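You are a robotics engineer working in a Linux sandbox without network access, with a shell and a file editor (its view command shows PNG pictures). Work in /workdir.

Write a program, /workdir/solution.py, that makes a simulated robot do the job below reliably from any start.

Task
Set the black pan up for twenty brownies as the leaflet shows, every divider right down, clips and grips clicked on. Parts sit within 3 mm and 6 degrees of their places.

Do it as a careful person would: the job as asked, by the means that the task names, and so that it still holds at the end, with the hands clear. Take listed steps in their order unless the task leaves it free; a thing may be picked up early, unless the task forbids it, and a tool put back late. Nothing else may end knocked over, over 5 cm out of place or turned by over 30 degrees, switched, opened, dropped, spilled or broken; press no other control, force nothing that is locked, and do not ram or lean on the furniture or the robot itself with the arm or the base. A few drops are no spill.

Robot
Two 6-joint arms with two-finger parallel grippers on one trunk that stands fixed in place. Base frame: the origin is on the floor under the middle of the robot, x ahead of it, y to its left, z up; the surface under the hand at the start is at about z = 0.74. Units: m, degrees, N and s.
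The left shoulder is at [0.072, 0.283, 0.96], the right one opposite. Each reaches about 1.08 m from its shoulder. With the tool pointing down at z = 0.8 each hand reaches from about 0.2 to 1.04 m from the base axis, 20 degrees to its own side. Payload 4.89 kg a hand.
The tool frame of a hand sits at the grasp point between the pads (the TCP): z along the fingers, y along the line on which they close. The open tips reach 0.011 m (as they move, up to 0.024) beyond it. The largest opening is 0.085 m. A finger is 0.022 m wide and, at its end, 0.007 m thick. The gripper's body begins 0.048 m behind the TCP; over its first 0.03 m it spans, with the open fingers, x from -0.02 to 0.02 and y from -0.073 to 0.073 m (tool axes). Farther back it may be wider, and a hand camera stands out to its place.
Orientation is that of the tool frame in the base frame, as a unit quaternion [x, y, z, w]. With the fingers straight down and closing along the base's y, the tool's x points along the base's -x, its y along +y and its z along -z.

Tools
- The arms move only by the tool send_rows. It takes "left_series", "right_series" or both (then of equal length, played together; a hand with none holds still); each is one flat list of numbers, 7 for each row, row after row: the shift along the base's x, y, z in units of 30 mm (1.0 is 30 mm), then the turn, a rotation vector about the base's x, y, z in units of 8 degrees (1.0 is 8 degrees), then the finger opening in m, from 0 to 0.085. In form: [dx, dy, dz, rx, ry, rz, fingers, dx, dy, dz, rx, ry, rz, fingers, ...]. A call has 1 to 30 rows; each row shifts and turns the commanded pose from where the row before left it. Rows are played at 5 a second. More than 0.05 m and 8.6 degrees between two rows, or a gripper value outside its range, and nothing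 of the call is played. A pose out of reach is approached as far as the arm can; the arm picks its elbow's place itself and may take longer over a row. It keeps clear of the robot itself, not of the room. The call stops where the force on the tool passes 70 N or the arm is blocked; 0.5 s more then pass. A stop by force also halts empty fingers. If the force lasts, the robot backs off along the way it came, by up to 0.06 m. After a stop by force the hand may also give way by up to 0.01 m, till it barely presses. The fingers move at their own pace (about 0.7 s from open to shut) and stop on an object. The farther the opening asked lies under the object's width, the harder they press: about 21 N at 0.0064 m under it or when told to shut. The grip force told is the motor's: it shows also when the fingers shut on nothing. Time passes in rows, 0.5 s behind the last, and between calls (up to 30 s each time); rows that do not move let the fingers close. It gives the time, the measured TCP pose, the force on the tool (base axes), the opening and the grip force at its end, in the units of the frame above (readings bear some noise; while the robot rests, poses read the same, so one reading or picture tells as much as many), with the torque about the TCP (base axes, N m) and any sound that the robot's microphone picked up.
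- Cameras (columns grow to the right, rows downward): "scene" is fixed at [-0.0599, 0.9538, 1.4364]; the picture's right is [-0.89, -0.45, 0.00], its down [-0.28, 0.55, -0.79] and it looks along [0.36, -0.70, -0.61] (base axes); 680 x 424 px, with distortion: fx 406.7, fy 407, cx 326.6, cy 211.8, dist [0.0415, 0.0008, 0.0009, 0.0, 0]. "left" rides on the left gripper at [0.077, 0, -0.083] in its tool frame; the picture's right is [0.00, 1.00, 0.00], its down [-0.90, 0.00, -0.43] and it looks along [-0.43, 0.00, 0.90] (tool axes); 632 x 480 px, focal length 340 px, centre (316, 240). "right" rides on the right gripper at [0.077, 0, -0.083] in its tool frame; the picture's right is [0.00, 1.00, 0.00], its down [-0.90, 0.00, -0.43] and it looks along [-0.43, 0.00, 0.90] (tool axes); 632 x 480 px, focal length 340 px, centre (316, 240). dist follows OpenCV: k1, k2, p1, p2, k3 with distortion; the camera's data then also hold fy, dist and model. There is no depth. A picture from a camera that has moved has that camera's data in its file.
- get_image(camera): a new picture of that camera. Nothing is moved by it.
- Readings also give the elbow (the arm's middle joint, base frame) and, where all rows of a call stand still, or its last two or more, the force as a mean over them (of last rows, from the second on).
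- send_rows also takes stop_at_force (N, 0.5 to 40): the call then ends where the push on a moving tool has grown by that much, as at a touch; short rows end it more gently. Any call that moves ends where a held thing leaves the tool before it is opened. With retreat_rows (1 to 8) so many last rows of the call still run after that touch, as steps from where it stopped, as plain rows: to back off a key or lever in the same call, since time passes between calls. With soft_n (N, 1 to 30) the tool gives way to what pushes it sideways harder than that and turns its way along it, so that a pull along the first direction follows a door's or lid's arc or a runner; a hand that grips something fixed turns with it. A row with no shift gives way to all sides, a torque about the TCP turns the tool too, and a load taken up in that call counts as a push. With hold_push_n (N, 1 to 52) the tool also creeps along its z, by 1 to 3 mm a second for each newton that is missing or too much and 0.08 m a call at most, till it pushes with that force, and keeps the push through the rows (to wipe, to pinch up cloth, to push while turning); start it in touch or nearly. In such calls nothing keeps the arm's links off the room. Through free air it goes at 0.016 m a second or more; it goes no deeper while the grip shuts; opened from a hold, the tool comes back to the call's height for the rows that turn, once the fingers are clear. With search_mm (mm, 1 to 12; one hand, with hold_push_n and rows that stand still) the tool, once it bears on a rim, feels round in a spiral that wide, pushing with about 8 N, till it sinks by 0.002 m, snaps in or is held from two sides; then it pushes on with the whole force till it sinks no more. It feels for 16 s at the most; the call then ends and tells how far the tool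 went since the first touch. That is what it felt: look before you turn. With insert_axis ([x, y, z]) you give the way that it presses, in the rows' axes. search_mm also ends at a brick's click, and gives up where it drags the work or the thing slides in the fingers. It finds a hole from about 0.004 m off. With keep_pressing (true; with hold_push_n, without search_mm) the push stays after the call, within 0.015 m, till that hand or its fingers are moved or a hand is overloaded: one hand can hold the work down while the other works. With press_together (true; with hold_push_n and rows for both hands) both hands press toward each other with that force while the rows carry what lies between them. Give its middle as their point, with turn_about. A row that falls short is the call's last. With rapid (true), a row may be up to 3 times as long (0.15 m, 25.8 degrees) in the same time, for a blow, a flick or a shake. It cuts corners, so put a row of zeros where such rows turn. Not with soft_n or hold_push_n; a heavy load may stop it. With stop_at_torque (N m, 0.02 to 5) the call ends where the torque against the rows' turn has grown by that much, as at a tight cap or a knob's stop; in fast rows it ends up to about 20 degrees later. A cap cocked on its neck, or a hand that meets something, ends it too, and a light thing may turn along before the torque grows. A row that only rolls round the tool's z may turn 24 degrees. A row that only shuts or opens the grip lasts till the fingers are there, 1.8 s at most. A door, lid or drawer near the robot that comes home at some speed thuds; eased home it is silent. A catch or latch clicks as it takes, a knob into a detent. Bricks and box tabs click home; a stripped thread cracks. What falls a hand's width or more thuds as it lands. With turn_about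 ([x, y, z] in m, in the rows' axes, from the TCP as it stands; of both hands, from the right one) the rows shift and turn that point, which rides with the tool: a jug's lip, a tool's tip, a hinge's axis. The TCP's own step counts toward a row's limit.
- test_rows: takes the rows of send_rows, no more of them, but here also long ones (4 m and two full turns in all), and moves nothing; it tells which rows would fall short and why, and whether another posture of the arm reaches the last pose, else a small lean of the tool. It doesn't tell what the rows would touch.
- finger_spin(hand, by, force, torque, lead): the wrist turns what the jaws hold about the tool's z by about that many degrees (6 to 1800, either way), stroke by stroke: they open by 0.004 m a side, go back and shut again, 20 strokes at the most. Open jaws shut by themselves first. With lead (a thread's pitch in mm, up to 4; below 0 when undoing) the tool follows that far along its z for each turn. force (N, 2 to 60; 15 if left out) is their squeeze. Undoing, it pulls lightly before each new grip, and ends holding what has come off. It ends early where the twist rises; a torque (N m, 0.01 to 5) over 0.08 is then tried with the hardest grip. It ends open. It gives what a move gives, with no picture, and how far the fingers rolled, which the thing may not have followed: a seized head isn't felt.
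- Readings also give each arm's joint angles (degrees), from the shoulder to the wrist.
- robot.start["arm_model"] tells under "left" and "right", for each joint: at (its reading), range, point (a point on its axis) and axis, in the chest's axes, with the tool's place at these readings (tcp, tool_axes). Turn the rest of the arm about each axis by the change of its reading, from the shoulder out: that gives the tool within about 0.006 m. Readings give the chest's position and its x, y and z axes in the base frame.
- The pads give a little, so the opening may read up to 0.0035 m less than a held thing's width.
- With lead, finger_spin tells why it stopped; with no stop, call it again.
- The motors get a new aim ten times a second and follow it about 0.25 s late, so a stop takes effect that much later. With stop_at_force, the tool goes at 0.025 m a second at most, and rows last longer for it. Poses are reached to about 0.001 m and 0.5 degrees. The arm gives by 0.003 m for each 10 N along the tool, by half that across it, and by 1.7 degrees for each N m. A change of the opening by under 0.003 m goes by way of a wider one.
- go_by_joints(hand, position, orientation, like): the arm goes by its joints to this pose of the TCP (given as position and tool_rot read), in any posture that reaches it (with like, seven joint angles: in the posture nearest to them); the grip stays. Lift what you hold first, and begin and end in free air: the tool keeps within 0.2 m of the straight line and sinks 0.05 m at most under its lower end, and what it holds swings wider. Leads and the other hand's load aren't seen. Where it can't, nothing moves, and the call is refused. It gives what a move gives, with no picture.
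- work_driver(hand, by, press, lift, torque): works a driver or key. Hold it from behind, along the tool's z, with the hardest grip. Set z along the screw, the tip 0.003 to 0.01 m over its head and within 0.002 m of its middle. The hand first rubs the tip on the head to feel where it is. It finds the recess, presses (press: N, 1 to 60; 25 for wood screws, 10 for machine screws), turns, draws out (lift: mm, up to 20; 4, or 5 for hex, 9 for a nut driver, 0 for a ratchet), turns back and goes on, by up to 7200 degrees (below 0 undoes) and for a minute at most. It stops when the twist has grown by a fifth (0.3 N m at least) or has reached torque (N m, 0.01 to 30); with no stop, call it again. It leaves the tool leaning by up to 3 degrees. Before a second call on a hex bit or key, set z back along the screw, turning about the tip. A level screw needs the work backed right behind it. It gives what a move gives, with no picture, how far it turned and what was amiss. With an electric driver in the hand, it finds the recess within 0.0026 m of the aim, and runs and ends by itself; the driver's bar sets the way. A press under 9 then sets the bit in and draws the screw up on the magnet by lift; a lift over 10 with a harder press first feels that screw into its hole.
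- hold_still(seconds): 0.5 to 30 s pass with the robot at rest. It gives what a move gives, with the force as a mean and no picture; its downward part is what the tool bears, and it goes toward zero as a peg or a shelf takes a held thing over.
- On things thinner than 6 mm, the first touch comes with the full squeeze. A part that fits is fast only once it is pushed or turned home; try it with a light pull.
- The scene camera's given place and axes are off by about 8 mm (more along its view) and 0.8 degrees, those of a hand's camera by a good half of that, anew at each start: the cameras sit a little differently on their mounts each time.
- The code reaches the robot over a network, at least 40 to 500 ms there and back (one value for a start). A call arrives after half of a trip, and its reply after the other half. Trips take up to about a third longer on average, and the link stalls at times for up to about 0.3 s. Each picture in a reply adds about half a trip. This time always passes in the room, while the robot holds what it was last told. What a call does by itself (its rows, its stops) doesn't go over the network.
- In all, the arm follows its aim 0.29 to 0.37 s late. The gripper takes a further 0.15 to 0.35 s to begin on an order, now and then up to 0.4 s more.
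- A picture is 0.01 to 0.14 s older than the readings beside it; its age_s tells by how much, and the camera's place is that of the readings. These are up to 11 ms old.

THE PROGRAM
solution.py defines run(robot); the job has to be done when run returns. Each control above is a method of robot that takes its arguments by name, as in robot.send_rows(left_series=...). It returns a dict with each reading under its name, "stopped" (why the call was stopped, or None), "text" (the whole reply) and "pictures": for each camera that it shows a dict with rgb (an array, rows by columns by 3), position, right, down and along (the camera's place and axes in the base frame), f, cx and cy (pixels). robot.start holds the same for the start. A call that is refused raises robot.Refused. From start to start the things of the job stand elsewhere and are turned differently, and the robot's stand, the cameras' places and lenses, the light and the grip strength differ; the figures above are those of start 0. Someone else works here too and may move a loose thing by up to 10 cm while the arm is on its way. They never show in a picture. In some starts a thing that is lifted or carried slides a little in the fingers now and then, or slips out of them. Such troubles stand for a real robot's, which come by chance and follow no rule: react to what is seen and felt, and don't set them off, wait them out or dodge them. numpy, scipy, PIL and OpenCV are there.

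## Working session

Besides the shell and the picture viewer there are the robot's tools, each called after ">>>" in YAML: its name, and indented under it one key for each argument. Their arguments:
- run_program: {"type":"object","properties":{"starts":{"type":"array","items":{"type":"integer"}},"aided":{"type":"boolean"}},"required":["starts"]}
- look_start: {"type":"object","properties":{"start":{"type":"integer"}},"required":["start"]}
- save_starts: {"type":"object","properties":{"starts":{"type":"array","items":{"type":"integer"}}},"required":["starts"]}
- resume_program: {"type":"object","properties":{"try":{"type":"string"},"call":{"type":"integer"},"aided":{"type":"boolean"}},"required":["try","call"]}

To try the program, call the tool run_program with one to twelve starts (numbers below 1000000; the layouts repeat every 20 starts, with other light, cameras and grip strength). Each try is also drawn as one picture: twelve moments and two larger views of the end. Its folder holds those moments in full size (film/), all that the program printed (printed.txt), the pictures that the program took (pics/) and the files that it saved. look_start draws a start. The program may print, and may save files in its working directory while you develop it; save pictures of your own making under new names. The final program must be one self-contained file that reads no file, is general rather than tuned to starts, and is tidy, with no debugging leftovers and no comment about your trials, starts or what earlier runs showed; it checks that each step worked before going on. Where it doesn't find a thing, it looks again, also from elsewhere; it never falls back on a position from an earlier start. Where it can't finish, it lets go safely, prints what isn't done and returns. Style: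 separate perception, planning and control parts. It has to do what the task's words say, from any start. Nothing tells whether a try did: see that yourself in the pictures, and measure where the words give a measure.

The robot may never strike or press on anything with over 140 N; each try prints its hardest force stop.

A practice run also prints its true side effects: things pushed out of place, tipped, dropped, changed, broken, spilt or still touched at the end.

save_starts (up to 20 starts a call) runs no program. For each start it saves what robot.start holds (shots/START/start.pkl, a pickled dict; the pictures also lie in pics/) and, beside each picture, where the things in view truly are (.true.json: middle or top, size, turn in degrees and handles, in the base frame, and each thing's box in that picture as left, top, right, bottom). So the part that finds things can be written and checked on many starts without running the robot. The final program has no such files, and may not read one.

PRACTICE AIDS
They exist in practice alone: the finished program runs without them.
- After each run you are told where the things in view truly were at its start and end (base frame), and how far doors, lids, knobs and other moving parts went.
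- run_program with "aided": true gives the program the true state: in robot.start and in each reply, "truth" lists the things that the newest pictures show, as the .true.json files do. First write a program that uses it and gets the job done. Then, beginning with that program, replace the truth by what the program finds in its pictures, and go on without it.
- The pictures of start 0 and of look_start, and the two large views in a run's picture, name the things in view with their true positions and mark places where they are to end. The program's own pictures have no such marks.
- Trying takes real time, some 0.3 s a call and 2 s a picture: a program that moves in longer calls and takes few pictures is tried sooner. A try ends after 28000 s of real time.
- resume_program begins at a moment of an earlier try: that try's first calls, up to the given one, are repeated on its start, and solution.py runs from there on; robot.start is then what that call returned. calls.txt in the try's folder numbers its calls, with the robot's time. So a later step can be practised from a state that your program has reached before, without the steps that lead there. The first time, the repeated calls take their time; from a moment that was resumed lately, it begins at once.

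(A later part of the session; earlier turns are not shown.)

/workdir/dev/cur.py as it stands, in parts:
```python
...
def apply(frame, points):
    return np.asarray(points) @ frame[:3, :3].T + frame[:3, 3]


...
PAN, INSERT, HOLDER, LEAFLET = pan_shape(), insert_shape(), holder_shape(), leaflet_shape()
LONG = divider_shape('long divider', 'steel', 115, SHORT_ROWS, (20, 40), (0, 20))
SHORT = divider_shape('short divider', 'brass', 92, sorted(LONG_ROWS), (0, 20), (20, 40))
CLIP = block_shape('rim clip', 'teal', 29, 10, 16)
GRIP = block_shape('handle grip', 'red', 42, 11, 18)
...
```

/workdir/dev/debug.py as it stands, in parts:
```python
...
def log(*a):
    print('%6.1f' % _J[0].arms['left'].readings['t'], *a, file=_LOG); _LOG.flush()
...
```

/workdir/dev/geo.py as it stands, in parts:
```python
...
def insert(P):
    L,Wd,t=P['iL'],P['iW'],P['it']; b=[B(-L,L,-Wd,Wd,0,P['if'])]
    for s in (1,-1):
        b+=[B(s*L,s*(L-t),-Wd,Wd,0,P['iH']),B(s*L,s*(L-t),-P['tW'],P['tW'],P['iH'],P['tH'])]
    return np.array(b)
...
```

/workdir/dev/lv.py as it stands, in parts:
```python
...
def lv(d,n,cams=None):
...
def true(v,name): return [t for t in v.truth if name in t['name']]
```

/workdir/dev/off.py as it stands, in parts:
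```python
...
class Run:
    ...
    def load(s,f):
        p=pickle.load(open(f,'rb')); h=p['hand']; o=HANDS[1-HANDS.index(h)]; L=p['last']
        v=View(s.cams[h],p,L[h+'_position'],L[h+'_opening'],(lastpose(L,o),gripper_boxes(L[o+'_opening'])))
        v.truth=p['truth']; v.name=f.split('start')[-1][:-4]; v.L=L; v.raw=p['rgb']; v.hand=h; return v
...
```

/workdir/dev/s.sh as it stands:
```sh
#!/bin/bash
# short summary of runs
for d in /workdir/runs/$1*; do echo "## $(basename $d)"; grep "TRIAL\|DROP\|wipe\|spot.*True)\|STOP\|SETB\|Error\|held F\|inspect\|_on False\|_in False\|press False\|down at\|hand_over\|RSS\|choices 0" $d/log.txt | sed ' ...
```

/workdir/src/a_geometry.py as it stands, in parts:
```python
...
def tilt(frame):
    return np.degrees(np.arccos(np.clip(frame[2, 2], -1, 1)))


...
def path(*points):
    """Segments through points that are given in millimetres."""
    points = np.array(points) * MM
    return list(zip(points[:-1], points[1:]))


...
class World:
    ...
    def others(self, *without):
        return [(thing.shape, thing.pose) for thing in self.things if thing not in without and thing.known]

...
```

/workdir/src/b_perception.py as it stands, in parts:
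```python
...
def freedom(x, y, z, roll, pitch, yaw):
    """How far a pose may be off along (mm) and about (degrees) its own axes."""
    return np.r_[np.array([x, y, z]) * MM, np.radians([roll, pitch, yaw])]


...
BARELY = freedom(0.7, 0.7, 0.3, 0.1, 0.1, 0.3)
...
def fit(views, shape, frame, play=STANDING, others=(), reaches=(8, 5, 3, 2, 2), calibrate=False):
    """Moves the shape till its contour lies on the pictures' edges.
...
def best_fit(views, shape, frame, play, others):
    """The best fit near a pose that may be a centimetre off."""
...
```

```bash
cd /workdir; dev/s.sh 030 | head -100; grep -c "no reach" runs/030*/log.txt
```

```text
## 030_start22
 650.6 RSS 400 CPU 111
The pan is set up.
## 030_start30
 129.1   lean_in False [ 1.5 -2.3 73.5 -2.9 -5.2 -0.3] 
 136.3   lean_in False [ 1.  -2.2 58.2 -2.8 -4.7  0.3] 
 142.6   lean_in False [ 0.3 -3.  75.4 -3.2 -4.9 -0.2] 
 149.8   lean_in False [ 1.9 -0.1 57.9 -2.  -4.8 -0.2] 
 159.1   lean_in False [ 1.6 -0.9 58.3 -2.4 -4.8  0.1] 
 165.7   lean_in False [ 0.2 -3.4 61.5 -3.1 -4.9  0.2] 
 171.5   lean_in False [ 1.7 -2.  77.4 -3.1 -4.9 -0.5] 
 172.3 SETBACK in fill the insert does not go in
 178.3 SETBACK in move the insert slipped out of the fingers
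 194.3   spot insert False 0.37/1325 0.36/1335 err [-48.    9.3 235.4] yaw 22.5 tilt 0.9/151 27s  [ 420.   717.3 1023.4]
 194.3   spot insert False 0.37/1325 0.34/1013 err [-48.    9.3 235.4] yaw 22.5 tilt 0.9/151 34s  [ 420.   717.3 1023.4]
 235.8   spot insert False 0.69/249 0.66/258 err [-48.    9.3 235.4] yaw 22.5 tilt 0.9/151 23s  [ 420.   717.3 1023.4]
 271.9   spot insert True 0.81/185 0.76/186 err [-399.1 -748.6   38.5] yaw 23.7 tilt 33.5/151 61s  [ 68.9 -40.6 826.5]
 320.0   spot insert False 0.27/847 0.25/969 err [-399.1 -748.6   38.5] yaw 23.7 tilt 33.5/151 16s  [ 68.9 -40.6 826.5]
 320.0   spot insert False 0.42/604 0.41/649 err [-399.1 -748.6   38.5] yaw 23.7 tilt 33.5/151 18s  [ 68.9 -40.6 826.5]
 320.0 SETBACK in find the insert is nowhere to be seen
 361.6   spot insert False 0.36/572 0.28/686 err [-399.1 -748.6   38.5] yaw 23.7 tilt 33.5/151 14s  [ 68.9 -40.6 826.5]
 361.6   spot insert False 0.55/242 0.42/477 err [-399.1 -748.6   38.5] yaw 23.7 tilt 33.5/151 17s  [ 68.9 -40.6 826.5]
 405.3   spot insert False 0.74/181 0.72/270 err [-399.1 -748.6   38.5] yaw 23.7 tilt 33.5/151 15s  [ 68.9 -40.6 826.5]
 434.3   spot insert True 0.97/171 0.84/195 err [-301.  -893.2   34.3] yaw 20.2 tilt 25.5/151 54s  [ 167.  -185.2  822.3]
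 482.7   spot insert False 0.33/812 0.31/878 err [-301.  -893.2   34.3] yaw 20.2 tilt 25.5/151 21s  [ 167.  -185.2  822.3]
 482.7   spot insert False 0.45/666 0.44/694 err [-301.  -893.2   34.3] yaw 20.2 tilt 25.5/151 22s  [ 167.  -185.2  822.3]
 482.7 SETBACK in find the insert is nowhere to be seen
 533.8   spot insert False 0.30/975 0.30/951 err [-301.  -893.2   34.3] yaw 20.2 tilt 25.5/151 20s  [ 167.  -185.2  822.3]
 533.8   spot insert False 0.42/787 0.41/787 err [-301.  -893.2   34.3] yaw 20.2 tilt 25.5/151 24s  [ 167.  -185.2  822.3]
 576.7   spot insert False 0.70/277 0.70/259 err [-301.  -893.2   34.3] yaw 20.2 tilt 25.5/151 21s  [ 167.  -185.2  822.3]
 611.2   spot insert False 0.82/181 0.76/186 err [-301.  -893.2   34.3] yaw 20.2 tilt 25.5/151 48s  [ 167.  -185.2  822.3]
 611.2 SETBACK in find the insert is nowhere to be seen
 661.4   spot insert False 0.34/887 0.33/910 err [-301.  -893.2   34.3] yaw 20.2 tilt 25.5/151 19s  [ 167.  -185.2  822.3]
 661.4   spot insert False 0.44/673 0.43/732 err [-301.  -893.2   34.3] yaw 20.2 tilt 25.5/151 22s  [ 167.  -185.2  822.3]
 704.9   spot insert False 0.64/257 0.63/254 err [-301.  -893.2   34.3] yaw 20.2 tilt 25.5/151 19s  [ 167.  -185.2  822.3]
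 737.0   spot insert True 0.95/167 0.95/165 err [-438.3 -604.    -8. ] yaw 22.2 tilt 0.0/151 43s  [ 29.7 104.  780. ]
 772.0 SETBACK in move the left hand fell short of its goal
 773.0 SETBACK in move the left hand fell short of its goal
 784.7   spot insert False 0.24/1019 0.23/1026 err [-438.3 -604.    -8. ] yaw 22.2 tilt 0.0/151 19s  [ 29.7 104.  780. ]
 784.7   spot insert False 0.29/388 0.26/788 err [-438.3 -604.    -8. ] yaw 22.2 tilt 0.0/151 22s  [ 29.7 104.  780. ]
 828.0   spot insert False 0.71/279 0.64/257 err [-438.3 -604.    -8. ] yaw 22.2 tilt 0.0/151 19s  [ 29.7 104.  780. ]
 861.1   spot insert True 0.90/169 0.83/193 err [-395.2 -763.2   43.7] yaw 24.5 tilt 34.3/151 55s  [ 72.8 -55.2 831.7]
 909.5   spot insert False 0.31/776 0.25/901 err [-395.2 -763.2   43.7] yaw 24.5 tilt 34.3/151 18s  [ 72.8 -55.2 831.7]
 909.5   spot insert False 0.40/598 0.39/502 err [-395.2 -763.2   43.7] yaw 24.5 tilt 34.3/151 21s  [ 72.8 -55.2 831.7]
 909.5 SETBACK in find the insert is nowhere to be seen
 953.1   spot insert False 0.30/847 0.26/993 err [-395.2 -763.2   43.7] yaw 24.5 tilt 34.3/151 17s  [ 72.8 -55.2 831.7]
 953.1   spot insert False 0.46/483 0.42/732 err [-395.2 -763.2   43.7] yaw 24.5 tilt 34.3/151 19s  [ 72.8 -55.2 831.7]
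 996.7   spot insert False 0.68/260 0.59/257 err [-395.2 -763.2   43.7] yaw 24.5 tilt 34.3/151 18s  [ 72.8 -55.2 831.7]
1027.6   spot insert True 0.82/181 0.78/181 err [-438.  -745.4   -8. ] yaw 22.1 tilt 0.0/151 41s  [ 30.  -37.4 780. ]
1072.0   spot insert False 0.25/681 0.25/710 err [-438.  -745.4   -8. ] yaw 22.1 tilt 0.0/151 15s  [ 30.  -37.4 780. ]
1072.0   spot insert False 0.52/256 0.49/247 err [-438.  -745.4   -8. ] yaw 22.1 tilt 0.0/151 17s  [ 30.  -37.4 780. ]
1072.0 SETBACK in find the insert is nowhere to be seen
1119.8   spot insert False 0.31/851 0.30/721 err [-438.  -745.4   -8. ] yaw 22.1 tilt 0.0/151 21s  [ 30.  -37.4 780. ]
1119.8   spot insert False 0.40/415 0.36/525 err [-438.  -745.4   -8. ] yaw 22.1 tilt 0.0/151 25s  [ 30.  -37.4 780. ]
1164.8   spot insert False 0.66/256 0.66/256 err [-438.  -745.4   -8. ] yaw 22.1 tilt 0.0/151 24s  [ 30.  -37.4 780. ]
1201.5   spot insert True 0.98/173 0.82/214 err [-401.5 -748.7   35. ] yaw 21.9 tilt 33.3/151 58s  [ 66.5 -40.7 823. ]
1249.7   spot insert False 0.35/852 0.32/862 err [-401.5 -748.7   35. ] yaw 21.9 tilt 33.3/151 17s  [ 66.5 -40.7 823. ]
1249.7   spot insert False 0.41/714 0.37/702 err [-401.5 -748.7   35. ] yaw 21.9 tilt 33.3/151 26s  [ 66.5 -40.7 823. ]
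1249.7 SETBACK in find the insert is nowhere to be seen
1296.8   spot insert False 0.24/1018 0.23/1055 err [-401.5 -748.7   35. ] yaw 21.9 tilt 33.3/151 15s  [ 66.5 -40.7 823. ]
1296.8   spot insert False 0.39/359 0.38/422 err [-401.5 -748.7   35. ] yaw 21.9 tilt 33.3/151 19s  [ 66.5 -40.7 823. ]
1340.3   spot insert False 0.64/253 0.62/255 err [-401.5 -748.7   35. ] yaw 21.9 tilt 33.3/151 19s  [ 66.5 -40.7 823. ]
1372.8   spot insert True 0.81/176 0.80/215 err [-392.  -602.3   48.6] yaw 19.3 tilt 34.3/151 47s  [ 76.  105.7 836.6]
1407.3 SETBACK in move the left hand fell short of its goal
1425.5   spot insert False 0.28/920 0.26/1010 err [-392.  -602.3   48.6] yaw 19.3 tilt 34.3/151 16s  [ 76.  105.7 836.6]
1425.5   spot insert False 0.47/578 0.45/520 err [-392.  -602.3   48.6] yaw 19.3 tilt 34.3/151 22s  [ 76.  105.7 836.6]
1469.0   spot insert False 0.56/192 0.54/235 err [-392.  -602.3   48.6] yaw 19.3 tilt 34.3/151 18s  [ 76.  105.7 836.6]
1500.8   spot insert True 0.87/191 0.81/210 err [-398.4 -664.3   38.9] yaw 20.4 tilt 34.2/151 43s  [ 69.6  43.7 826.9]
1541.7   spot insert False 0.28/439 0.24/372 err [-398.4 -664.3   38.9] yaw 20.4 tilt 34.2/151 8s  [ 69.6  43.7 826.9]
1541.7   spot insert False 0.77/167 0.75/194 err [-398.4 -664.3   38.9] yaw 20.4 tilt 34.2/151 11s  [ 69.6  43.7 826.9]
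1541.7 SETBACK in find the insert is nowhere to be seen
1565.8 RSS 398 CPU 1262
Not done: insert, long divider, long divider, long divider, short divider, short divider, short divider, short divider, rim clip, rim clip, handle grip, handle grip
## 030_start31
 123.5   held False 0.0001 29.4 None [0.2, -0.2, 0.1]
 123.5 SETBACK in lose the insert is not where it was
 146.5   spot insert True 0.96/1263 0.96/1246 err [-0.1 -0.   0. ] yaw -0.1 tilt 0.0/0 30s  [505.9 512.  780. ]
 790.3 RSS 378 CPU 135
The pan is set up.
## 030_start32
 732.5 RSS 406 CPU 106
The pan is set up.
## 030_start33
 712.7   click_on False [ 0.7  0.3 16.8 -0.3  0.  -0.2] 
 724.6   click_on False [ 0.3 -1.  17.6 -0.2  0.2 -0.2] 
 757.0 RSS 398 CPU 104
The pan is set up.
## 030_start34
 676.4 RSS 408 CPU 108
The pan is set up.
runs/030_start22/log.txt:0
runs/030_start30/log.txt:29
runs/030_start31/log.txt:0
runs/030_start32/log.txt:0
runs/030_start33/log.txt:0
runs/030_start34/log.txt:0
```

```bash
cd /workdir; awk '$1<200' runs/030_start30/log.txt | grep -v "   pic" | sed -n 8,120p | cut -c1-190; ls runs/030_start30/film | head -20
```

```text
  91.3   correct holder True 1.00/255 [-0. -0. -0. -0. -0. -0.] err [ 0.4  1.  -0. ] yaw -0.2 tilt 0.0/0
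  91.3 == fill insert [0. 0. 7.]
  91.3   choices 40 40 0.3s
 100.3  pick left insert [485.5 579.2 780. ] roll 0 at [117.5  -0.   79. ] open 21 att [ 0.   0.  31.9 68. ]
 104.4   correct insert True 0.96/277 [-0.9 -0.2  0.  -0.   0.  -0.1] err [ 0.7 -0.1 -0. ] yaw -0.2 tilt 0.0/0
 110.3     settle 3.5s [ 0.1 -0.3 -0.2  0.   0.4  0.2]
 112.8     feel 5 False [ 0.2 -0.4  0.1 -0.1 -0.1 -0.4] [0.4, 0.7, -0.2] [0.0, 0.01, -0.04]
 114.3   held True 0.0035 20.8 [-0.2  0.  -0.1  0.   0.1  0. ] [-0.1, -0.4, 0.4]
 114.3   confirm insert 0.98/86 err [ 0.2 -0.3 -0. ] yaw -0.0 tilt 0.1/0
 116.4     feel 15 False [ 0.1  0.   0.7  0.5  0.  -0.2] [0.1, 0.4, -1.9] [0.06, -0.25, 0.03]
 124.3   confirm pan 0.80/85 err [-0.2  0.1  2.3] yaw -0.4 tilt 0.0/0
 127.7     settle 3.4s [-0.1  0.6 -0.2  0.2 -0.1  0.1]
 129.1     feel 2 True [  1.2  -1.4 -14.3   0.2  -0.1   0.2] [-0.1, 0.1, -3.5] [-0.24, -0.12, -0.11]
 129.1   lean_in False [ 1.5 -2.3 73.5 -2.9 -5.2 -0.3] 
 129.9     feel 8 False [-0.1  0.  -0.  -0.1 -0.  -0.1] [0.2, -0.1, -2.5] [-0.24, -0.08, -0.1]
 131.0     settle 1.1s [0.3 0.1 0.2 0.2 0.  0.1]
 133.7     feel 2 False [ 0.1 -0.3 -0.5 -0.  -0.1  0.1] [0.7, -0.4, -1.4] [-0.17, -0.09, 0.01]
 135.2     feel 3 True [ 2.7  0.3  0.6 -0.   0.2 -0.5] [-0.7, 0.5, -2.7] [-0.18, 0.07, -0.04]
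 136.3     feel 2 True [-0.5 -0.1 -3.  -0.3  2.8 -0.5] [-0.8, 0.2, -2.9] [-0.24, -0.05, 0.02]
 136.3   lean_in False [ 1.  -2.2 58.2 -2.8 -4.7  0.3] 
 137.3     feel 8 False [-0.  -0.1  0.7  0.   0.   0. ] [0.9, 0.1, -2.7] [-0.22, -0.04, -0.04]
 141.4     settle 4.1s [ 0.2  0.4 -0.1 -0.2  0.   0.2]
 142.6     feel 2 True [  1.2  -0.8 -15.6  -0.1   0.2   0.1] [0.8, -1.5, -3.1] [-0.26, -0.03, -0.08]
 142.6   lean_in False [ 0.3 -3.  75.4 -3.2 -4.9 -0.2] 
 143.5     feel 8 False [-0.2 -0.2 -0.2  0.   0.   0. ] [0.6, -0.9, -2.4] [-0.22, -0.04, -0.13]
 144.6     settle 1.1s [-0.1  0.3 -0.5  0.1 -0.1 -0.2]
 147.3     feel 2 False [ 0.4 -0.2 -0.4 -0.2  0.2  0.2] [0.2, 0.1, -2.2] [-0.14, 0.07, 0.01]
 148.7     feel 3 True [ 2.4 -0.2 -0.6 -0.3  0.7 -0.1] [-0.1, -0.3, -2.3] [-0.19, -0.05, -0.01]
 149.8     feel 2 True [-0.3 -0.8 -2.9 -0.2  2.   0.1] [0.6, -0.4, -3.3] [-0.13, -0.1, -0.04]
 149.8   lean_in False [ 1.9 -0.1 57.9 -2.  -4.8 -0.2] 
 150.9     feel 8 False [ 0.1 -0.   0.8  0.1  0.1 -0.1] [0.4, 0.7, -2.6] [-0.21, -0.01, 0.01]
 153.7     settle 2.8s [ 0.2  0.2 -0.3 -0.  -0.2  0.1]
 156.4     feel 2 False [ 0.8  0.4  0.4 -0.1  0.1 -0.1] [0.4, -0.5, -2.0] [-0.17, -0.1, -0.05]
 157.9     feel 3 True [ 1.7 -0.1 -0.8 -0.2  0.9 -0.3] [0.3, 0.1, -2.2] [-0.19, -0.02, 0.07]
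 159.1     feel 2 True [-0.9 -0.6 -3.4 -0.2  2.4 -0.2] [0.7, -0.3, -2.6] [-0.19, -0.07, -0.04]
 159.1   lean_in False [ 1.6 -0.9 58.3 -2.4 -4.8  0.1] 
 160.2     feel 8 False [ 0.3 -0.3  0.5  0.  -0.  -0.1] [-0.4, -0.5, -2.9] [-0.21, -0.03, -0.02]
 162.9     settle 2.7s [ 0.  -0.5  0.1 -0.   0.1 -0.3]
 165.7     feel 2 True [ 0.2  0.6 -1.8 -0.1  0.1 -0.4] [-0.4, 0.8, -2.5] [-0.2, -0.02, 0.01]
 165.7   lean_in False [ 0.2 -3.4 61.5 -3.1 -4.9  0.2] 
 166.6     feel 8 False [-0.2 -0.1  0.   0.   0.   0. ] [0.0, -0.3, -2.6] [-0.17, -0.02, 0.02]
 170.4     settle 3.8s [0.  0.  0.1 0.1 0.1 0.3]
 171.5     feel 2 True [  1.   -2.3 -17.6  -0.2   0.1   0.3] [-0.1, 0.2, -3.6] [-0.2, -0.05, -0.07]
 171.5   lean_in False [ 1.7 -2.  77.4 -3.1 -4.9 -0.5] 
 172.3     feel 8 False [-0.1  0.1 -0.   0.   0.1 -0. ] [0.3, 0.0, -2.7] [-0.16, 0.01, -0.08]
 172.3 SETBACK in fill the insert does not go in
 178.3 SETBACK in move the insert slipped out of the fingers
 178.3  find insert
 194.3   spot insert False 0.37/1325 0.36/1335 err [-48.    9.3 235.4] yaw 22.5 tilt 0.9/151 27s pics [16, 17, 18, 19, 20] index 2 (0.12, True) [ 420.   717.3 1023.4]
 194.3   spot insert False 0.37/1325 0.34/1013 err [-48.    9.3 235.4] yaw 22.5 tilt 0.9/151 34s pics [16, 17, 18, 19, 20] index 2 (0.22, True) [ 420.   717.3 1023.4]
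00_0s.png
01_28s.png
02_80s.png
03_123s.png
04_156s.png
05_225s.png
06_350s.png
07_513s.png
08_692s.png
09_983s.png
10_1280s.png
11_1566s.png
```

View /workdir/runs/030_start30/film.png

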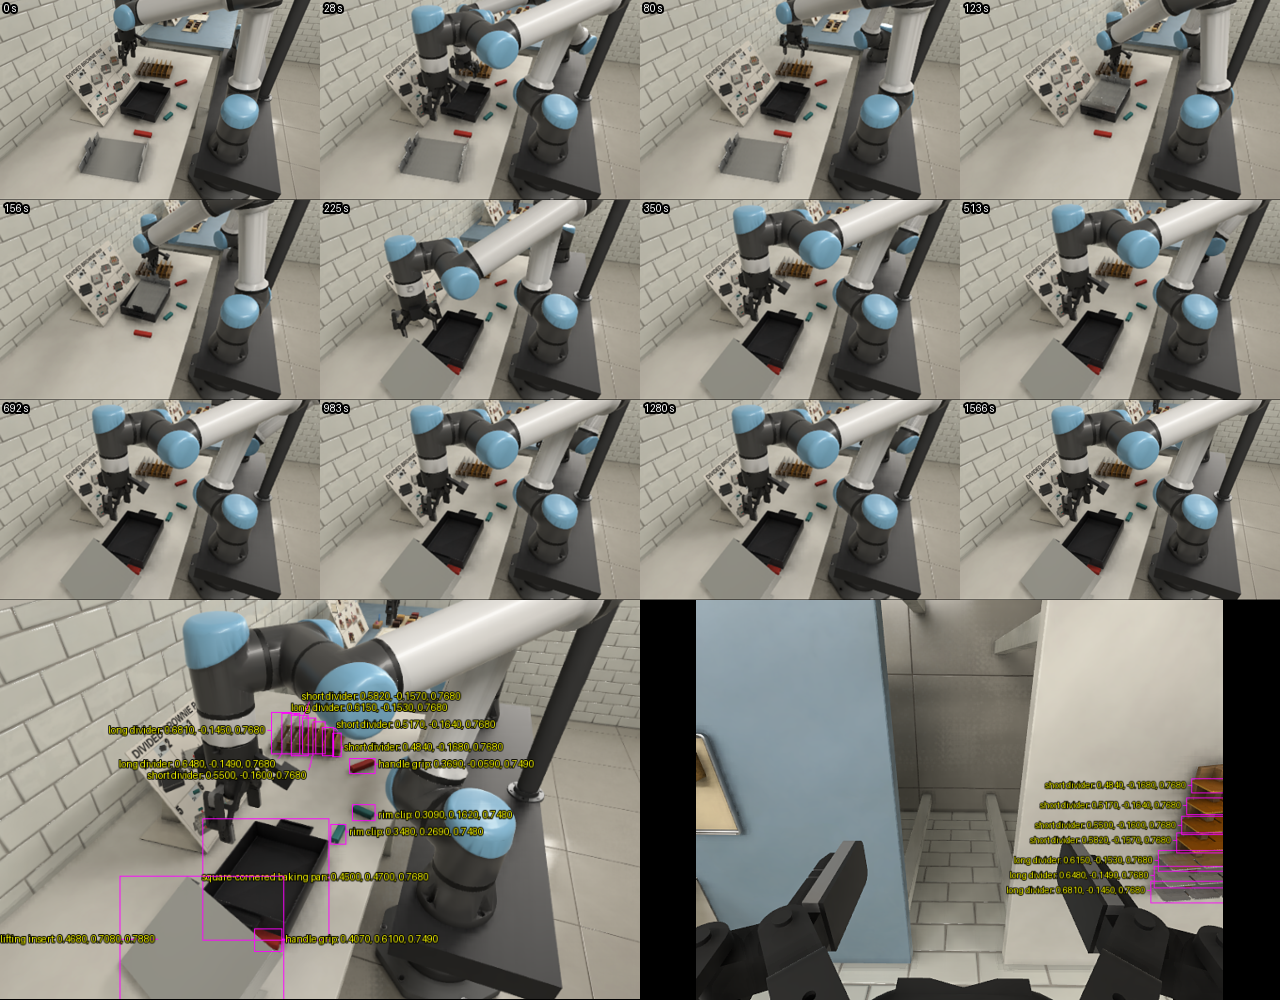

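```bash
cd /workdir; python3 - <<'E'
import cv2,numpy as np
d='runs/030_start30/'
a=[cv2.imread(d+'film/'+n) for n in ('03_123s.png','04_156s.png')]
print(a[0].shape)
a=[cv2.resize(x[60:300,120:440],None,fx=2,fy=2,interpolation=cv2.INTER_CUBIC) for x in a]
b=[cv2.resize(cv2.imread(d+'%03d.png'%n),(640,480)) for n in (14,15)]
cv2.imwrite('dev/v.png',np.vstack([np.hstack(a),np.hstack(b)]))
E
grep -n "" runs/030_start30/calls.txt | sed -n 60,125p | tr '\n' ';' | cut -c1-2500
```

```text
(400, 640, 3)
60:60 116.5 s test_rows;61:61 116.9 s test_rows;62:62 118.2 s send_rows;63:63 123.1 s send_rows;64:64 124.3 s send_rows;65:65 124.4 s get_image;66:66 126.6 s send_rows;67:67 127.7 s send_rows;68:68 129.1 s send_rows;69:69 129.9 s send_rows;70:70 131.0 s send_rows;71:71 133.7 s send_rows;72:72 135.2 s send_rows;73:73 136.3 s send_rows;74:74 137.3 s send_rows;75:75 139.2 s send_rows;76:76 140.3 s send_rows;77:77 141.4 s send_rows;78:78 142.6 s send_rows;79:79 143.5 s send_rows;80:80 144.6 s send_rows;81:81 147.3 s send_rows;82:82 148.7 s send_rows;83:83 149.8 s send_rows;84:84 150.9 s send_rows;85:85 152.6 s send_rows;86:86 153.7 s send_rows;87:87 156.4 s send_rows;88:88 157.9 s send_rows;89:89 159.1 s send_rows;90:90 160.2 s send_rows;91:91 161.9 s send_rows;92:92 162.9 s send_rows;93:93 165.7 s send_rows;94:94 166.6 s send_rows;95:95 168.2 s send_rows;96:96 169.3 s send_rows;97:97 170.4 s send_rows;98:98 171.5 s send_rows;99:99 172.3 s send_rows;100:100 172.5 s test_rows;101:101 173.4 s send_rows;102:102 178.3 s send_rows;103:103 178.5 s test_rows;104:104 181.6 s send_rows;105:105 181.6 s get_image;106:106 181.8 s test_rows;107:107 185.1 s send_rows;108:108 185.2 s get_image;109:109 185.4 s test_rows;110:110 187.7 s send_rows;111:111 187.8 s get_image;112:112 188.0 s test_rows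;113:113 191.1 s send_rows;114:114 191.2 s get_image;115:115 191.4 s test_rows;116:116 194.3 s send_rows;117:117 194.4 s get_image;118:118 224.5 s test_rows;119:119 229.2 s send_rows;120:120 229.3 s get_image;121:121 229.5 s test_rows;122:122 231.2 s send_rows;123:123 231.3 s test_rows;124:124 235.8 s send_rows;125:125 235.9 s get_image;
```

View /workdir/dev/v.png

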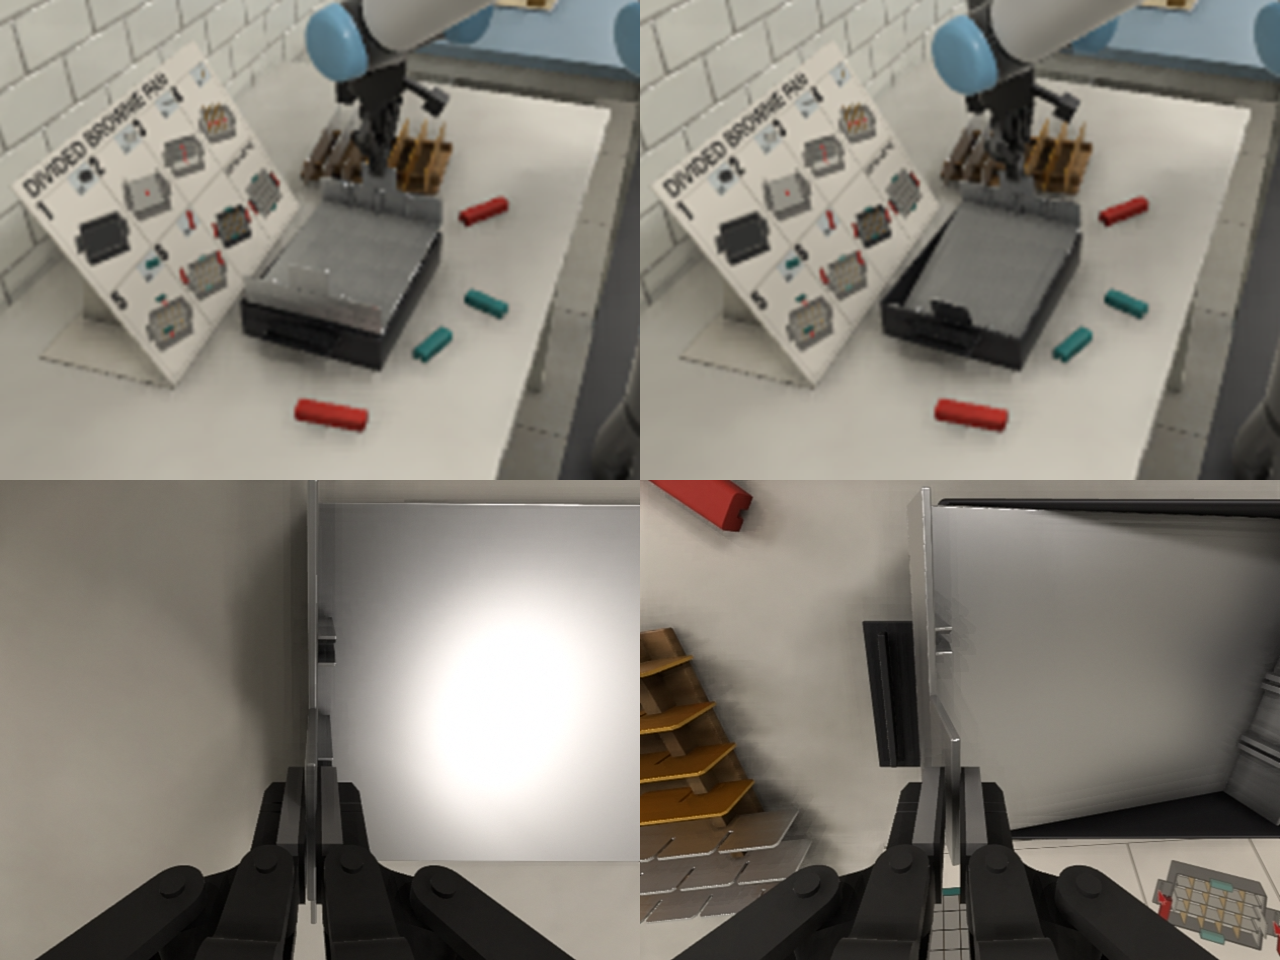

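```bash
cd /workdir; cat dev/lv.py | head -40; python3 - <<'E'
import pickle,glob,sys,numpy as np
sys.path.insert(0,'dev')
np.set_printoptions(precision=1,suppress=True,linewidth=200)
for n in (13,14,15,16):
    d=pickle.load(open('runs/030_start30/%03d.pkl'%n,'rb'))
    t=[t for t in d['truth'] if 'insert' in t['name']]
    w=d['world'][2][1]
    print(n,d['t'],d['opening'],d['tcp']*1000,'believed',(w@[0,0,.04,1])[:3]*1000,t)
E
```

```text
# load views saved by the harness
import pickle,glob,time,sys,os
for f in ('a_geometry','b_perception','c_planning'): exec(open('/workdir/src/%s.py'%f).read())
np.set_printoptions(precision=2,suppress=True,linewidth=200)
SH={s.name:s for s in globals().values() if isinstance(s,Shape)}
def lv(d,n,cams=None):
    d=d if d.startswith('/') else '/workdir/runs/'+d
    p=pickle.load(open('%s/%03d.pkl'%(d,n),'rb')); rgb=cv2.imread('%s/%03d.png'%(d,n))[...,::-1]
    cam=(cams or {}).get(p['hand'])
    if cam is None:
        cam=Camera(); cam.mount,cam.white=p['mount'],p['white']
        if cams is not None: cams[p['hand']]=cam
    v=View(cam,dict(p['pic'],rgb=rgb),p['tcp'],p['opening'],p['other']); v.raw=rgb; v.truth=p['truth']; v.hand=p['hand']; v.name='%s/%d'%(d.split('/')[-1],n)
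    w=World()
    for t,(name,fr,lost,on) in zip(w.things,p['world']): t.pose,t.lost,t.on=fr,lost,(None if on is None else w.things[on])
    v.world=w; return v
def draw(v,items,z=1,gam=0.8,others=()):
    im=cv2.resize((255*(v.raw[...,::-1]/255.)**gam).astype(np.uint8),None,fx=z,fy=z,interpolation=cv2.INTER_CUBIC)
    for shape,T in items:
        _,px,n=contour(v,shape,T,others)
        for q in px: cv2.circle(im,tuple(((q+0.5)*z*16-8).astype(int)),10,(255,0,255),-1,cv2.LINE_AA,4)
    im=im[::-1,::-1].copy(); cv2.putText(im,v.name,(200,14),0,0.5,(255,0,0),1); return im
def sheet(ims,cols,name='/workdir/dev/v.png'):
    H=max(i.shape[0] for i in ims); W=max(i.shape[1] for i in ims)
    ims=[cv2.copyMakeBorder(i,0,H-i.shape[0]+2,0,W-i.shape[1]+2,0) for i in ims]
    while len(ims)%cols: ims.append(ims[0]*0)
    cv2.imwrite(name,np.vstack([np.hstack(ims[i:i+cols]) for i in range(0,len(ims),cols)]))
def true(v,name): return [t for t in v.truth if name in t['name']]
13 104.4 0.0854 [ 487.8  574.4 1002.3] believed [485.5 579.2 780. ] [{'name': 'lifting insert', 'centre': [0.484, 0.579, 0.78], 'size': [0.238, 0.186, 0.08], 'yaw': -170.0, 'tilt': 0, 'foot_top_z': [0.74, 0.82]}]
14 114.3 0.0035 [601.  598.9 818.7] believed [485.2 578.7 780. ] [{'name': 'lifting insert', 'centre': [0.485, 0.579, 0.78], 'size': [0.238, 0.186, 0.08], 'yaw': -170.0, 'tilt': 0, 'foot_top_z': [0.74, 0.82]}]
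15 124.3 0.0051 [492.9  90.3 893.7] believed [496.4 207.9 855.3] [{'name': 'lifting insert', 'centre': [0.496, 0.196, 0.814], 'size': [0.238, 0.186, 0.08], 'yaw': 88.0, 'tilt': 14, 'foot_top_z': [0.747, 0.882]}]
16 181.6 0.0846 [390.5 796.9 972.7] believed [ 420.   717.3 1023.4] [{'name': 'lifting insert', 'centre': [0.468, 0.708, 0.788], 'size': [0.238, 0.186, 0.08], 'yaw': -22.0, 'tilt': 151, 'foot_top_z': [0.708, 0.868]}]
```

```bash
cd /workdir; cat > dev/slides.py <<'E'
import pickle,glob,sys,re,numpy as np,collections
sys.path.insert(0,'dev')
from cur import *
np.set_printoptions(precision=1,suppress=True,linewidth=200)
SH={s.name:s for s in (INSERT,LONG,SHORT,CLIP,GRIP)}
cnt=collections.Counter()
for pat in sys.argv[1:]:
  for run in sorted(glob.glob('runs/%s_*'%pat)):
    try: L=open(run+'/log.txt').read().split('\n')
    except: continue
    for i,l in enumerate(L):
        if 'slipped' in l and 'SETBACK' in l: print(run,l)
    for f in sorted(glob.glob(run+'/[0-9]*.pkl')):
        d=pickle.load(open(f,'rb'))
        if not d.get('truth') or d['opening']>0.03: continue
        for name,fr,lost,on in d['world']:
            if name in SH and fr is not None and not lost and on is None and fr[2,3]>0.77:
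                m=apply(fr,SH[name].middle)
                if np.linalg.norm(m-d['tcp'])>0.14: continue
                T=[t for t in d['truth'] if name in t['name']]
                if not T: continue
                t=min(T,key=lambda t:np.linalg.norm(t['centre']-m)); e=(t['centre']-m)*1000
                cnt[name]+=1
                if np.linalg.norm(e)>3 or t['tilt']>2: print(f,name,'%.0f'%d['t'],'err',e@fr[:3,:3],'tilt',t['tilt'],'open %.1f'%(d['opening']*1000))
print(cnt)
E
python3 dev/slides.py '01[3-6]' 021 027 030
```

```text
runs/014_start0  124.5 SETBACK in move the insert slipped out of the fingers
runs/014_start0/025.pkl long divider 225 err [-0.3 -0.1 -3.9] tilt 0 open 1.8
runs/014_start0/045.pkl short divider 461 err [ 0.3  0.5 -4.2] tilt 0 open 2.1
runs/015_start15/029.pkl long divider 259 err [ 0.9  0.3 -4.6] tilt 0 open 2.0
runs/015_start16/015.pkl insert 124 err [ 0.8 -0.2 -3.1] tilt 1 open 3.3
runs/015_start19/023.pkl long divider 222 err [-0.1  0.2 -4.9] tilt 0 open 2.2
runs/015_start19/047.pkl short divider 443 err [-0.4  0.1 -5.5] tilt 0 open 2.4
runs/016_start0  317.5 SETBACK in move the long divider slipped out of the fingers
runs/021_start2/056.pkl short divider 635 err [-3.6 -0.   8.1] tilt 6 open 2.1
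runs/021_start3  366.5 SETBACK in move the insert slipped out of the fingers
runs/021_start3/063.pkl short divider 866 err [-0.9  0.1 -5.3] tilt 0 open 1.7
runs/021_start9  241.7 SETBACK in move the insert slipped out of the fingers
runs/021_start9 1101.1 SETBACK in move the short divider slipped out of the fingers
runs/021_start9 1201.1 SETBACK in move the short divider slipped out of the fingers
runs/021_start9/045.pkl long divider 624 err [-0.1  0.3 -5.5] tilt 0 open 1.7
runs/027_start1  860.5 SETBACK in move the short divider slipped out of the fingers
runs/027_start2/056.pkl short divider 599 err [-2.8  0.3  8.2] tilt 6 open 1.8
runs/027_start9/070.pkl short divider 767 err [  0.1   0.  -14.5] tilt 0 open 2.0
runs/027_start9/104.pkl handle grip 1152 err [-0.3 -0.4  0.1] tilt 180 open 22.2
runs/027_start9/109.pkl handle grip 1264 err [-1.  -0.4 -0.3] tilt 180 open 22.3
runs/027_start9/114.pkl handle grip 1378 err [-0.5  0.1 -0.1] tilt 180 open 21.9
runs/027_start9/119.pkl handle grip 1487 err [-1.6  0.4  0.4] tilt 179 open 21.9
runs/027_start9/124.pkl handle grip 1603 err [-1.2  0.3 -0.3] tilt 179 open 22.1
runs/030_start22/023.pkl long divider 232 err [-0.2  0.1 -4.3] tilt 0 open 2.3
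runs/030_start22/035.pkl short divider 380 err [ 0.2 -0.3 -4.6] tilt 0 open 1.9
runs/030_start30  178.3 SETBACK in move the insert slipped out of the fingers
runs/030_start30/015.pkl insert 124 err [ 12.1  -0.4 -41.2] tilt 14 open 5.1
Counter({'short divider': 70, 'long divider': 58, 'rim clip': 26, 'handle grip': 25, 'insert': 24})
```

```bash
cd /workdir; awk '$1>735 && $1<785' runs/030_start30/log.txt | cut -c1-170; awk '$1>1372 && $1<1426' runs/030_start30/log.txt | cut -c1-170; cat > dev/t12.py <<'E'
exec(open('/workdir/dev/lv.py').read())
PLAY=freedom(0.7,6,8,4,3,0.5)
for run in sorted(glob.glob('/workdir/runs/0[1-3]*')):
    if int(run.split('/')[-1][:3])<15: continue
    for f in sorted(glob.glob(run+'/[0-9]*.pkl'))[:40]:
        d=pickle.load(open(f,'rb')); name,fr,lost,on=d['world'][2]
        if d['opening']>0.01 or fr is None or lost or on is not None or fr[2,3]<0.77 or not d.get('truth'): continue
        v=lv(run,int(f[-7:-4])); w=v.world
        if np.linalg.norm(w.insert.middle-d['tcp'])>0.14: continue
        r=fit([v],INSERT,fr,BARELY,w.others(w.insert),reaches=(4,3,2))
        r2=best_fit([v],INSERT,fr,PLAY,w.others(w.insert))
        t=true(v,'insert')[0]
        print(v.name,'%.2f/%d'%(r.support,r.count),'free %.2f/%d'%(r2.support,r2.count),'err before',(apply(fr,INSERT.middle)-t['centre'])*1000,'after',(apply(r2.pose,INSERT.middle)-t['centre'])*1000,'tilt %.1f'%tilt(r2.pose),t['tilt'],'open %.1f'%(d['opening']*1000))
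E
python3 dev/t12.py
```

```text
 737.0    pic 59 left
 737.0   spot insert True 0.95/167 0.95/165 err [-438.3 -604.    -8. ] yaw 22.2 tilt 0.0/151 43s pics [55, 56, 57, 58, 59] index 2 (0.55, True) [ 29.7 104.  780. ]
 772.0 SETBACK in move the left hand fell short of its goal
 772.0  find insert
 773.0 SETBACK in move the left hand fell short of its goal
 773.0  find insert
 773.0     no reach left [ 91.  165.3 982.7] [ -3.2   3.2 -46.5 -88.5]
 775.7    pic 60 left
 778.8    pic 61 left
 782.4    pic 62 left
 784.7    pic 63 left
 784.7     no reach left [ -7.   25.4 982.7] [  4.1  -1.9 -81.7 146.7]
 784.7     no reach left [ -21.8   -6.3 1043.4] [  4.1  -1.9 -84.2 149.2]
 784.7   spot insert False 0.24/1019 0.23/1026 err [-438.3 -604.    -8. ] yaw 22.2 tilt 0.0/151 19s pics [60, 61, 62, 63] index 2 (0.12, True) [ 29.7 104.  780. ]
 784.7   spot insert False 0.29/388 0.26/788 err [-438.3 -604.    -8. ] yaw 22.2 tilt 0.0/151 22s pics [60, 61, 62, 63] index 2 (0.22, True) [ 29.7 104.  780. ]
1372.8    pic 106 left
1372.8   spot insert True 0.81/176 0.80/215 err [-392.  -602.3   48.6] yaw 19.3 tilt 34.3/151 47s pics [102, 103, 104, 105, 106] index 2 (0.55, True) [ 76.  105.7 836.6]
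1407.3 SETBACK in move the left hand fell short of its goal
1407.3  find insert
1410.2    pic 107 left
1413.5    pic 108 left
1417.0    pic 109 left
1417.0     no reach left [-17.9  57.9 974.4] [  4.3  -8.5 -86.9 113.9]
1417.0     no reach left [ -53.7   39.6 1031.7] [  4.3  -8.5 -92.2 119.2]
1425.5    pic 110 left
1425.5   spot insert False 0.28/920 0.26/1010 err [-392.  -602.3   48.6] yaw 19.3 tilt 34.3/151 16s pics [107, 108, 109, 110] index 2 (0.12, True) [ 76.  105.7 836.6]
1425.5   spot insert False 0.47/578 0.45/520 err [-392.  -602.3   48.6] yaw 19.3 tilt 34.3/151 22s pics [107, 108, 109, 110] index 2 (0.22, True) [ 76.  105.7 836.6]
015_start15/15 0.80/85 free 0.87/85 err before [ 1.26 -0.87  1.89] after [-0.25 -0.07  3.13] tilt 0.3 1 open 2.6
015_start16/15 0.63/86 free 0.94/66 err before [-0.22 -0.73  3.06] after [ 1.02 -0.6   7.86] tilt 0.7 1 open 3.3
015_start17/15 0.88/57 free 0.91/58 err before [ 0.58 -0.8   1.82] after [-0.74 -0.63  2.06] tilt 1.2 1 open 3.3
015_start18/15 0.78/87 free 0.89/85 err before [ 0.37 -0.65  1.81] after [ 1.08 -0.15  3.57] tilt 0.5 1 open 3.1
015_start19/15 0.76/54 free 0.86/78 err before [ 0.7  -0.88  2.37] after [0.85 0.74 6.41] tilt 2.7 1 open 3.3
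015_start4/14 0.89/45 free 0.96/47 err before [ 0.05 -0.58  2.35] after [-0.85 -0.45  3.39] tilt 0.8 0 open 3.3
015_start5/15 0.99/85 free 0.99/89 err before [ 0.22 -0.19  2.05] after [-0.48  0.58 -2.33] tilt 0.6 1 open 3.2
015_start8/15 0.65/86 free 0.99/86 err before [-0.03 -0.02  1.39] after [-0.15  0.23 -0.18] tilt 0.7 1 open 3.4
021_start2/24 0.91/92 free 0.91/87 err before [-0.16 -0.63  2.66] after [1.17 0.01 5.48] tilt 2.6 1 open 3.2
021_start3/38 0.92/86 free 1.00/86 err before [-0.35 -0.72  2.2 ] after [ 0.15 -0.41  2.91] tilt 0.7 1 open 3.2
021_start6/24 0.65/91 free 0.97/90 err before [ 0.53 -0.16  1.23] after [ 0.6   0.02 -0.19] tilt 1.4 1 open 2.8
021_start7/24 0.70/89 free 0.94/90 err before [-0.02 -0.2   2.09] after [0.09 0.49 0.33] tilt 0.7 1 open 3.2
021_start9/32 0.60/85 free 0.92/84 err before [ 0.   -0.41  1.84] after [ 1.34 -0.15  1.64] tilt 2.0 1 open 3.1
022_start3/15 0.83/86 free 0.98/88 err before [ 0.36 -0.29  2.54] after [1.22 0.06 2.63] tilt 0.9 1 open 3.2
023_start3/15 0.77/91 free 0.99/93 err before [ 0.48 -0.9   1.85] after [ 0.52 -0.67  0.82] tilt 0.5 1 open 3.3
024_start3/15 0.94/90 free 0.99/89 err before [-0.3  -0.09  2.5 ] after [0.2  0.1  2.89] tilt 0.8 1 open 3.2
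024_start6/15 0.70/91 free 0.87/89 err before [ 0.38 -0.49  1.6 ] after [ 1.09 -0.4   1.25] tilt 0.6 1 open 3.0
025_start3/15 0.86/86 free 1.00/86 err before [ 0.01 -1.05  2.08] after [ 0.68 -0.65  1.85] tilt 0.6 1 open 3.4
025_start7/15 0.69/84 free 0.88/84 err before [ 1.45 -0.46  2.18] after [ 2.25 -1.56  2.36] tilt 2.0 1 open 2.9
027_start1/32 0.85/82 free 0.93/57 err before [0.18 0.07 1.8 ] after [ 0.66 -0.21 -0.42] tilt 0.5 1 open 2.9
027_start2/24 0.87/87 free 0.95/65 err before [ 0.41 -0.09  2.19] after [ 0.08 -1.01 -1.08] tilt 1.3 1 open 3.2
027_start7/24 0.69/85 free 0.97/68 err before [ 0.57 -0.79  1.74] after [ 0.18 -1.31 -0.79] tilt 1.1 1 open 3.0
027_start9/24 0.63/87 free 0.99/83 err before [ 0.27 -0.41  2.52] after [1.31 0.1  1.87] tilt 1.9 1 open 3.3
030_start22/15 0.74/73 free 0.97/70 err before [0.3 0.2 1.9] after [1.84 0.93 1.26] tilt 2.0 1 open 3.1
030_start30/15 0.43/87 free 0.72/110 err before [ 0.43 11.91 41.28] after [ 2.35 12.71 24.93] tilt 1.1 14 open 5.1
030_start31/22 0.95/58 free 0.98/58 err before [-0.19  0.11  1.85] after [0.67 0.34 1.78] tilt 0.3 1 open 3.4
030_start32/15 0.83/77 free 0.90/93 err before [ 0.93 -0.76  2.37] after [1.52 0.16 1.1 ] tilt 1.7 1 open 3.2
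030_start33/15 0.83/86 free 0.91/85 err before [ 0.39 -0.04  2.29] after [1.29 0.22 3.98] tilt 1.8 1 open 3.2
030_start34/15 0.74/43 free 0.95/59 err before [ 0.84 -0.42  1.9 ] after [-0.91  0.1  -0.19] tilt 0.2 1 open 3.3
```

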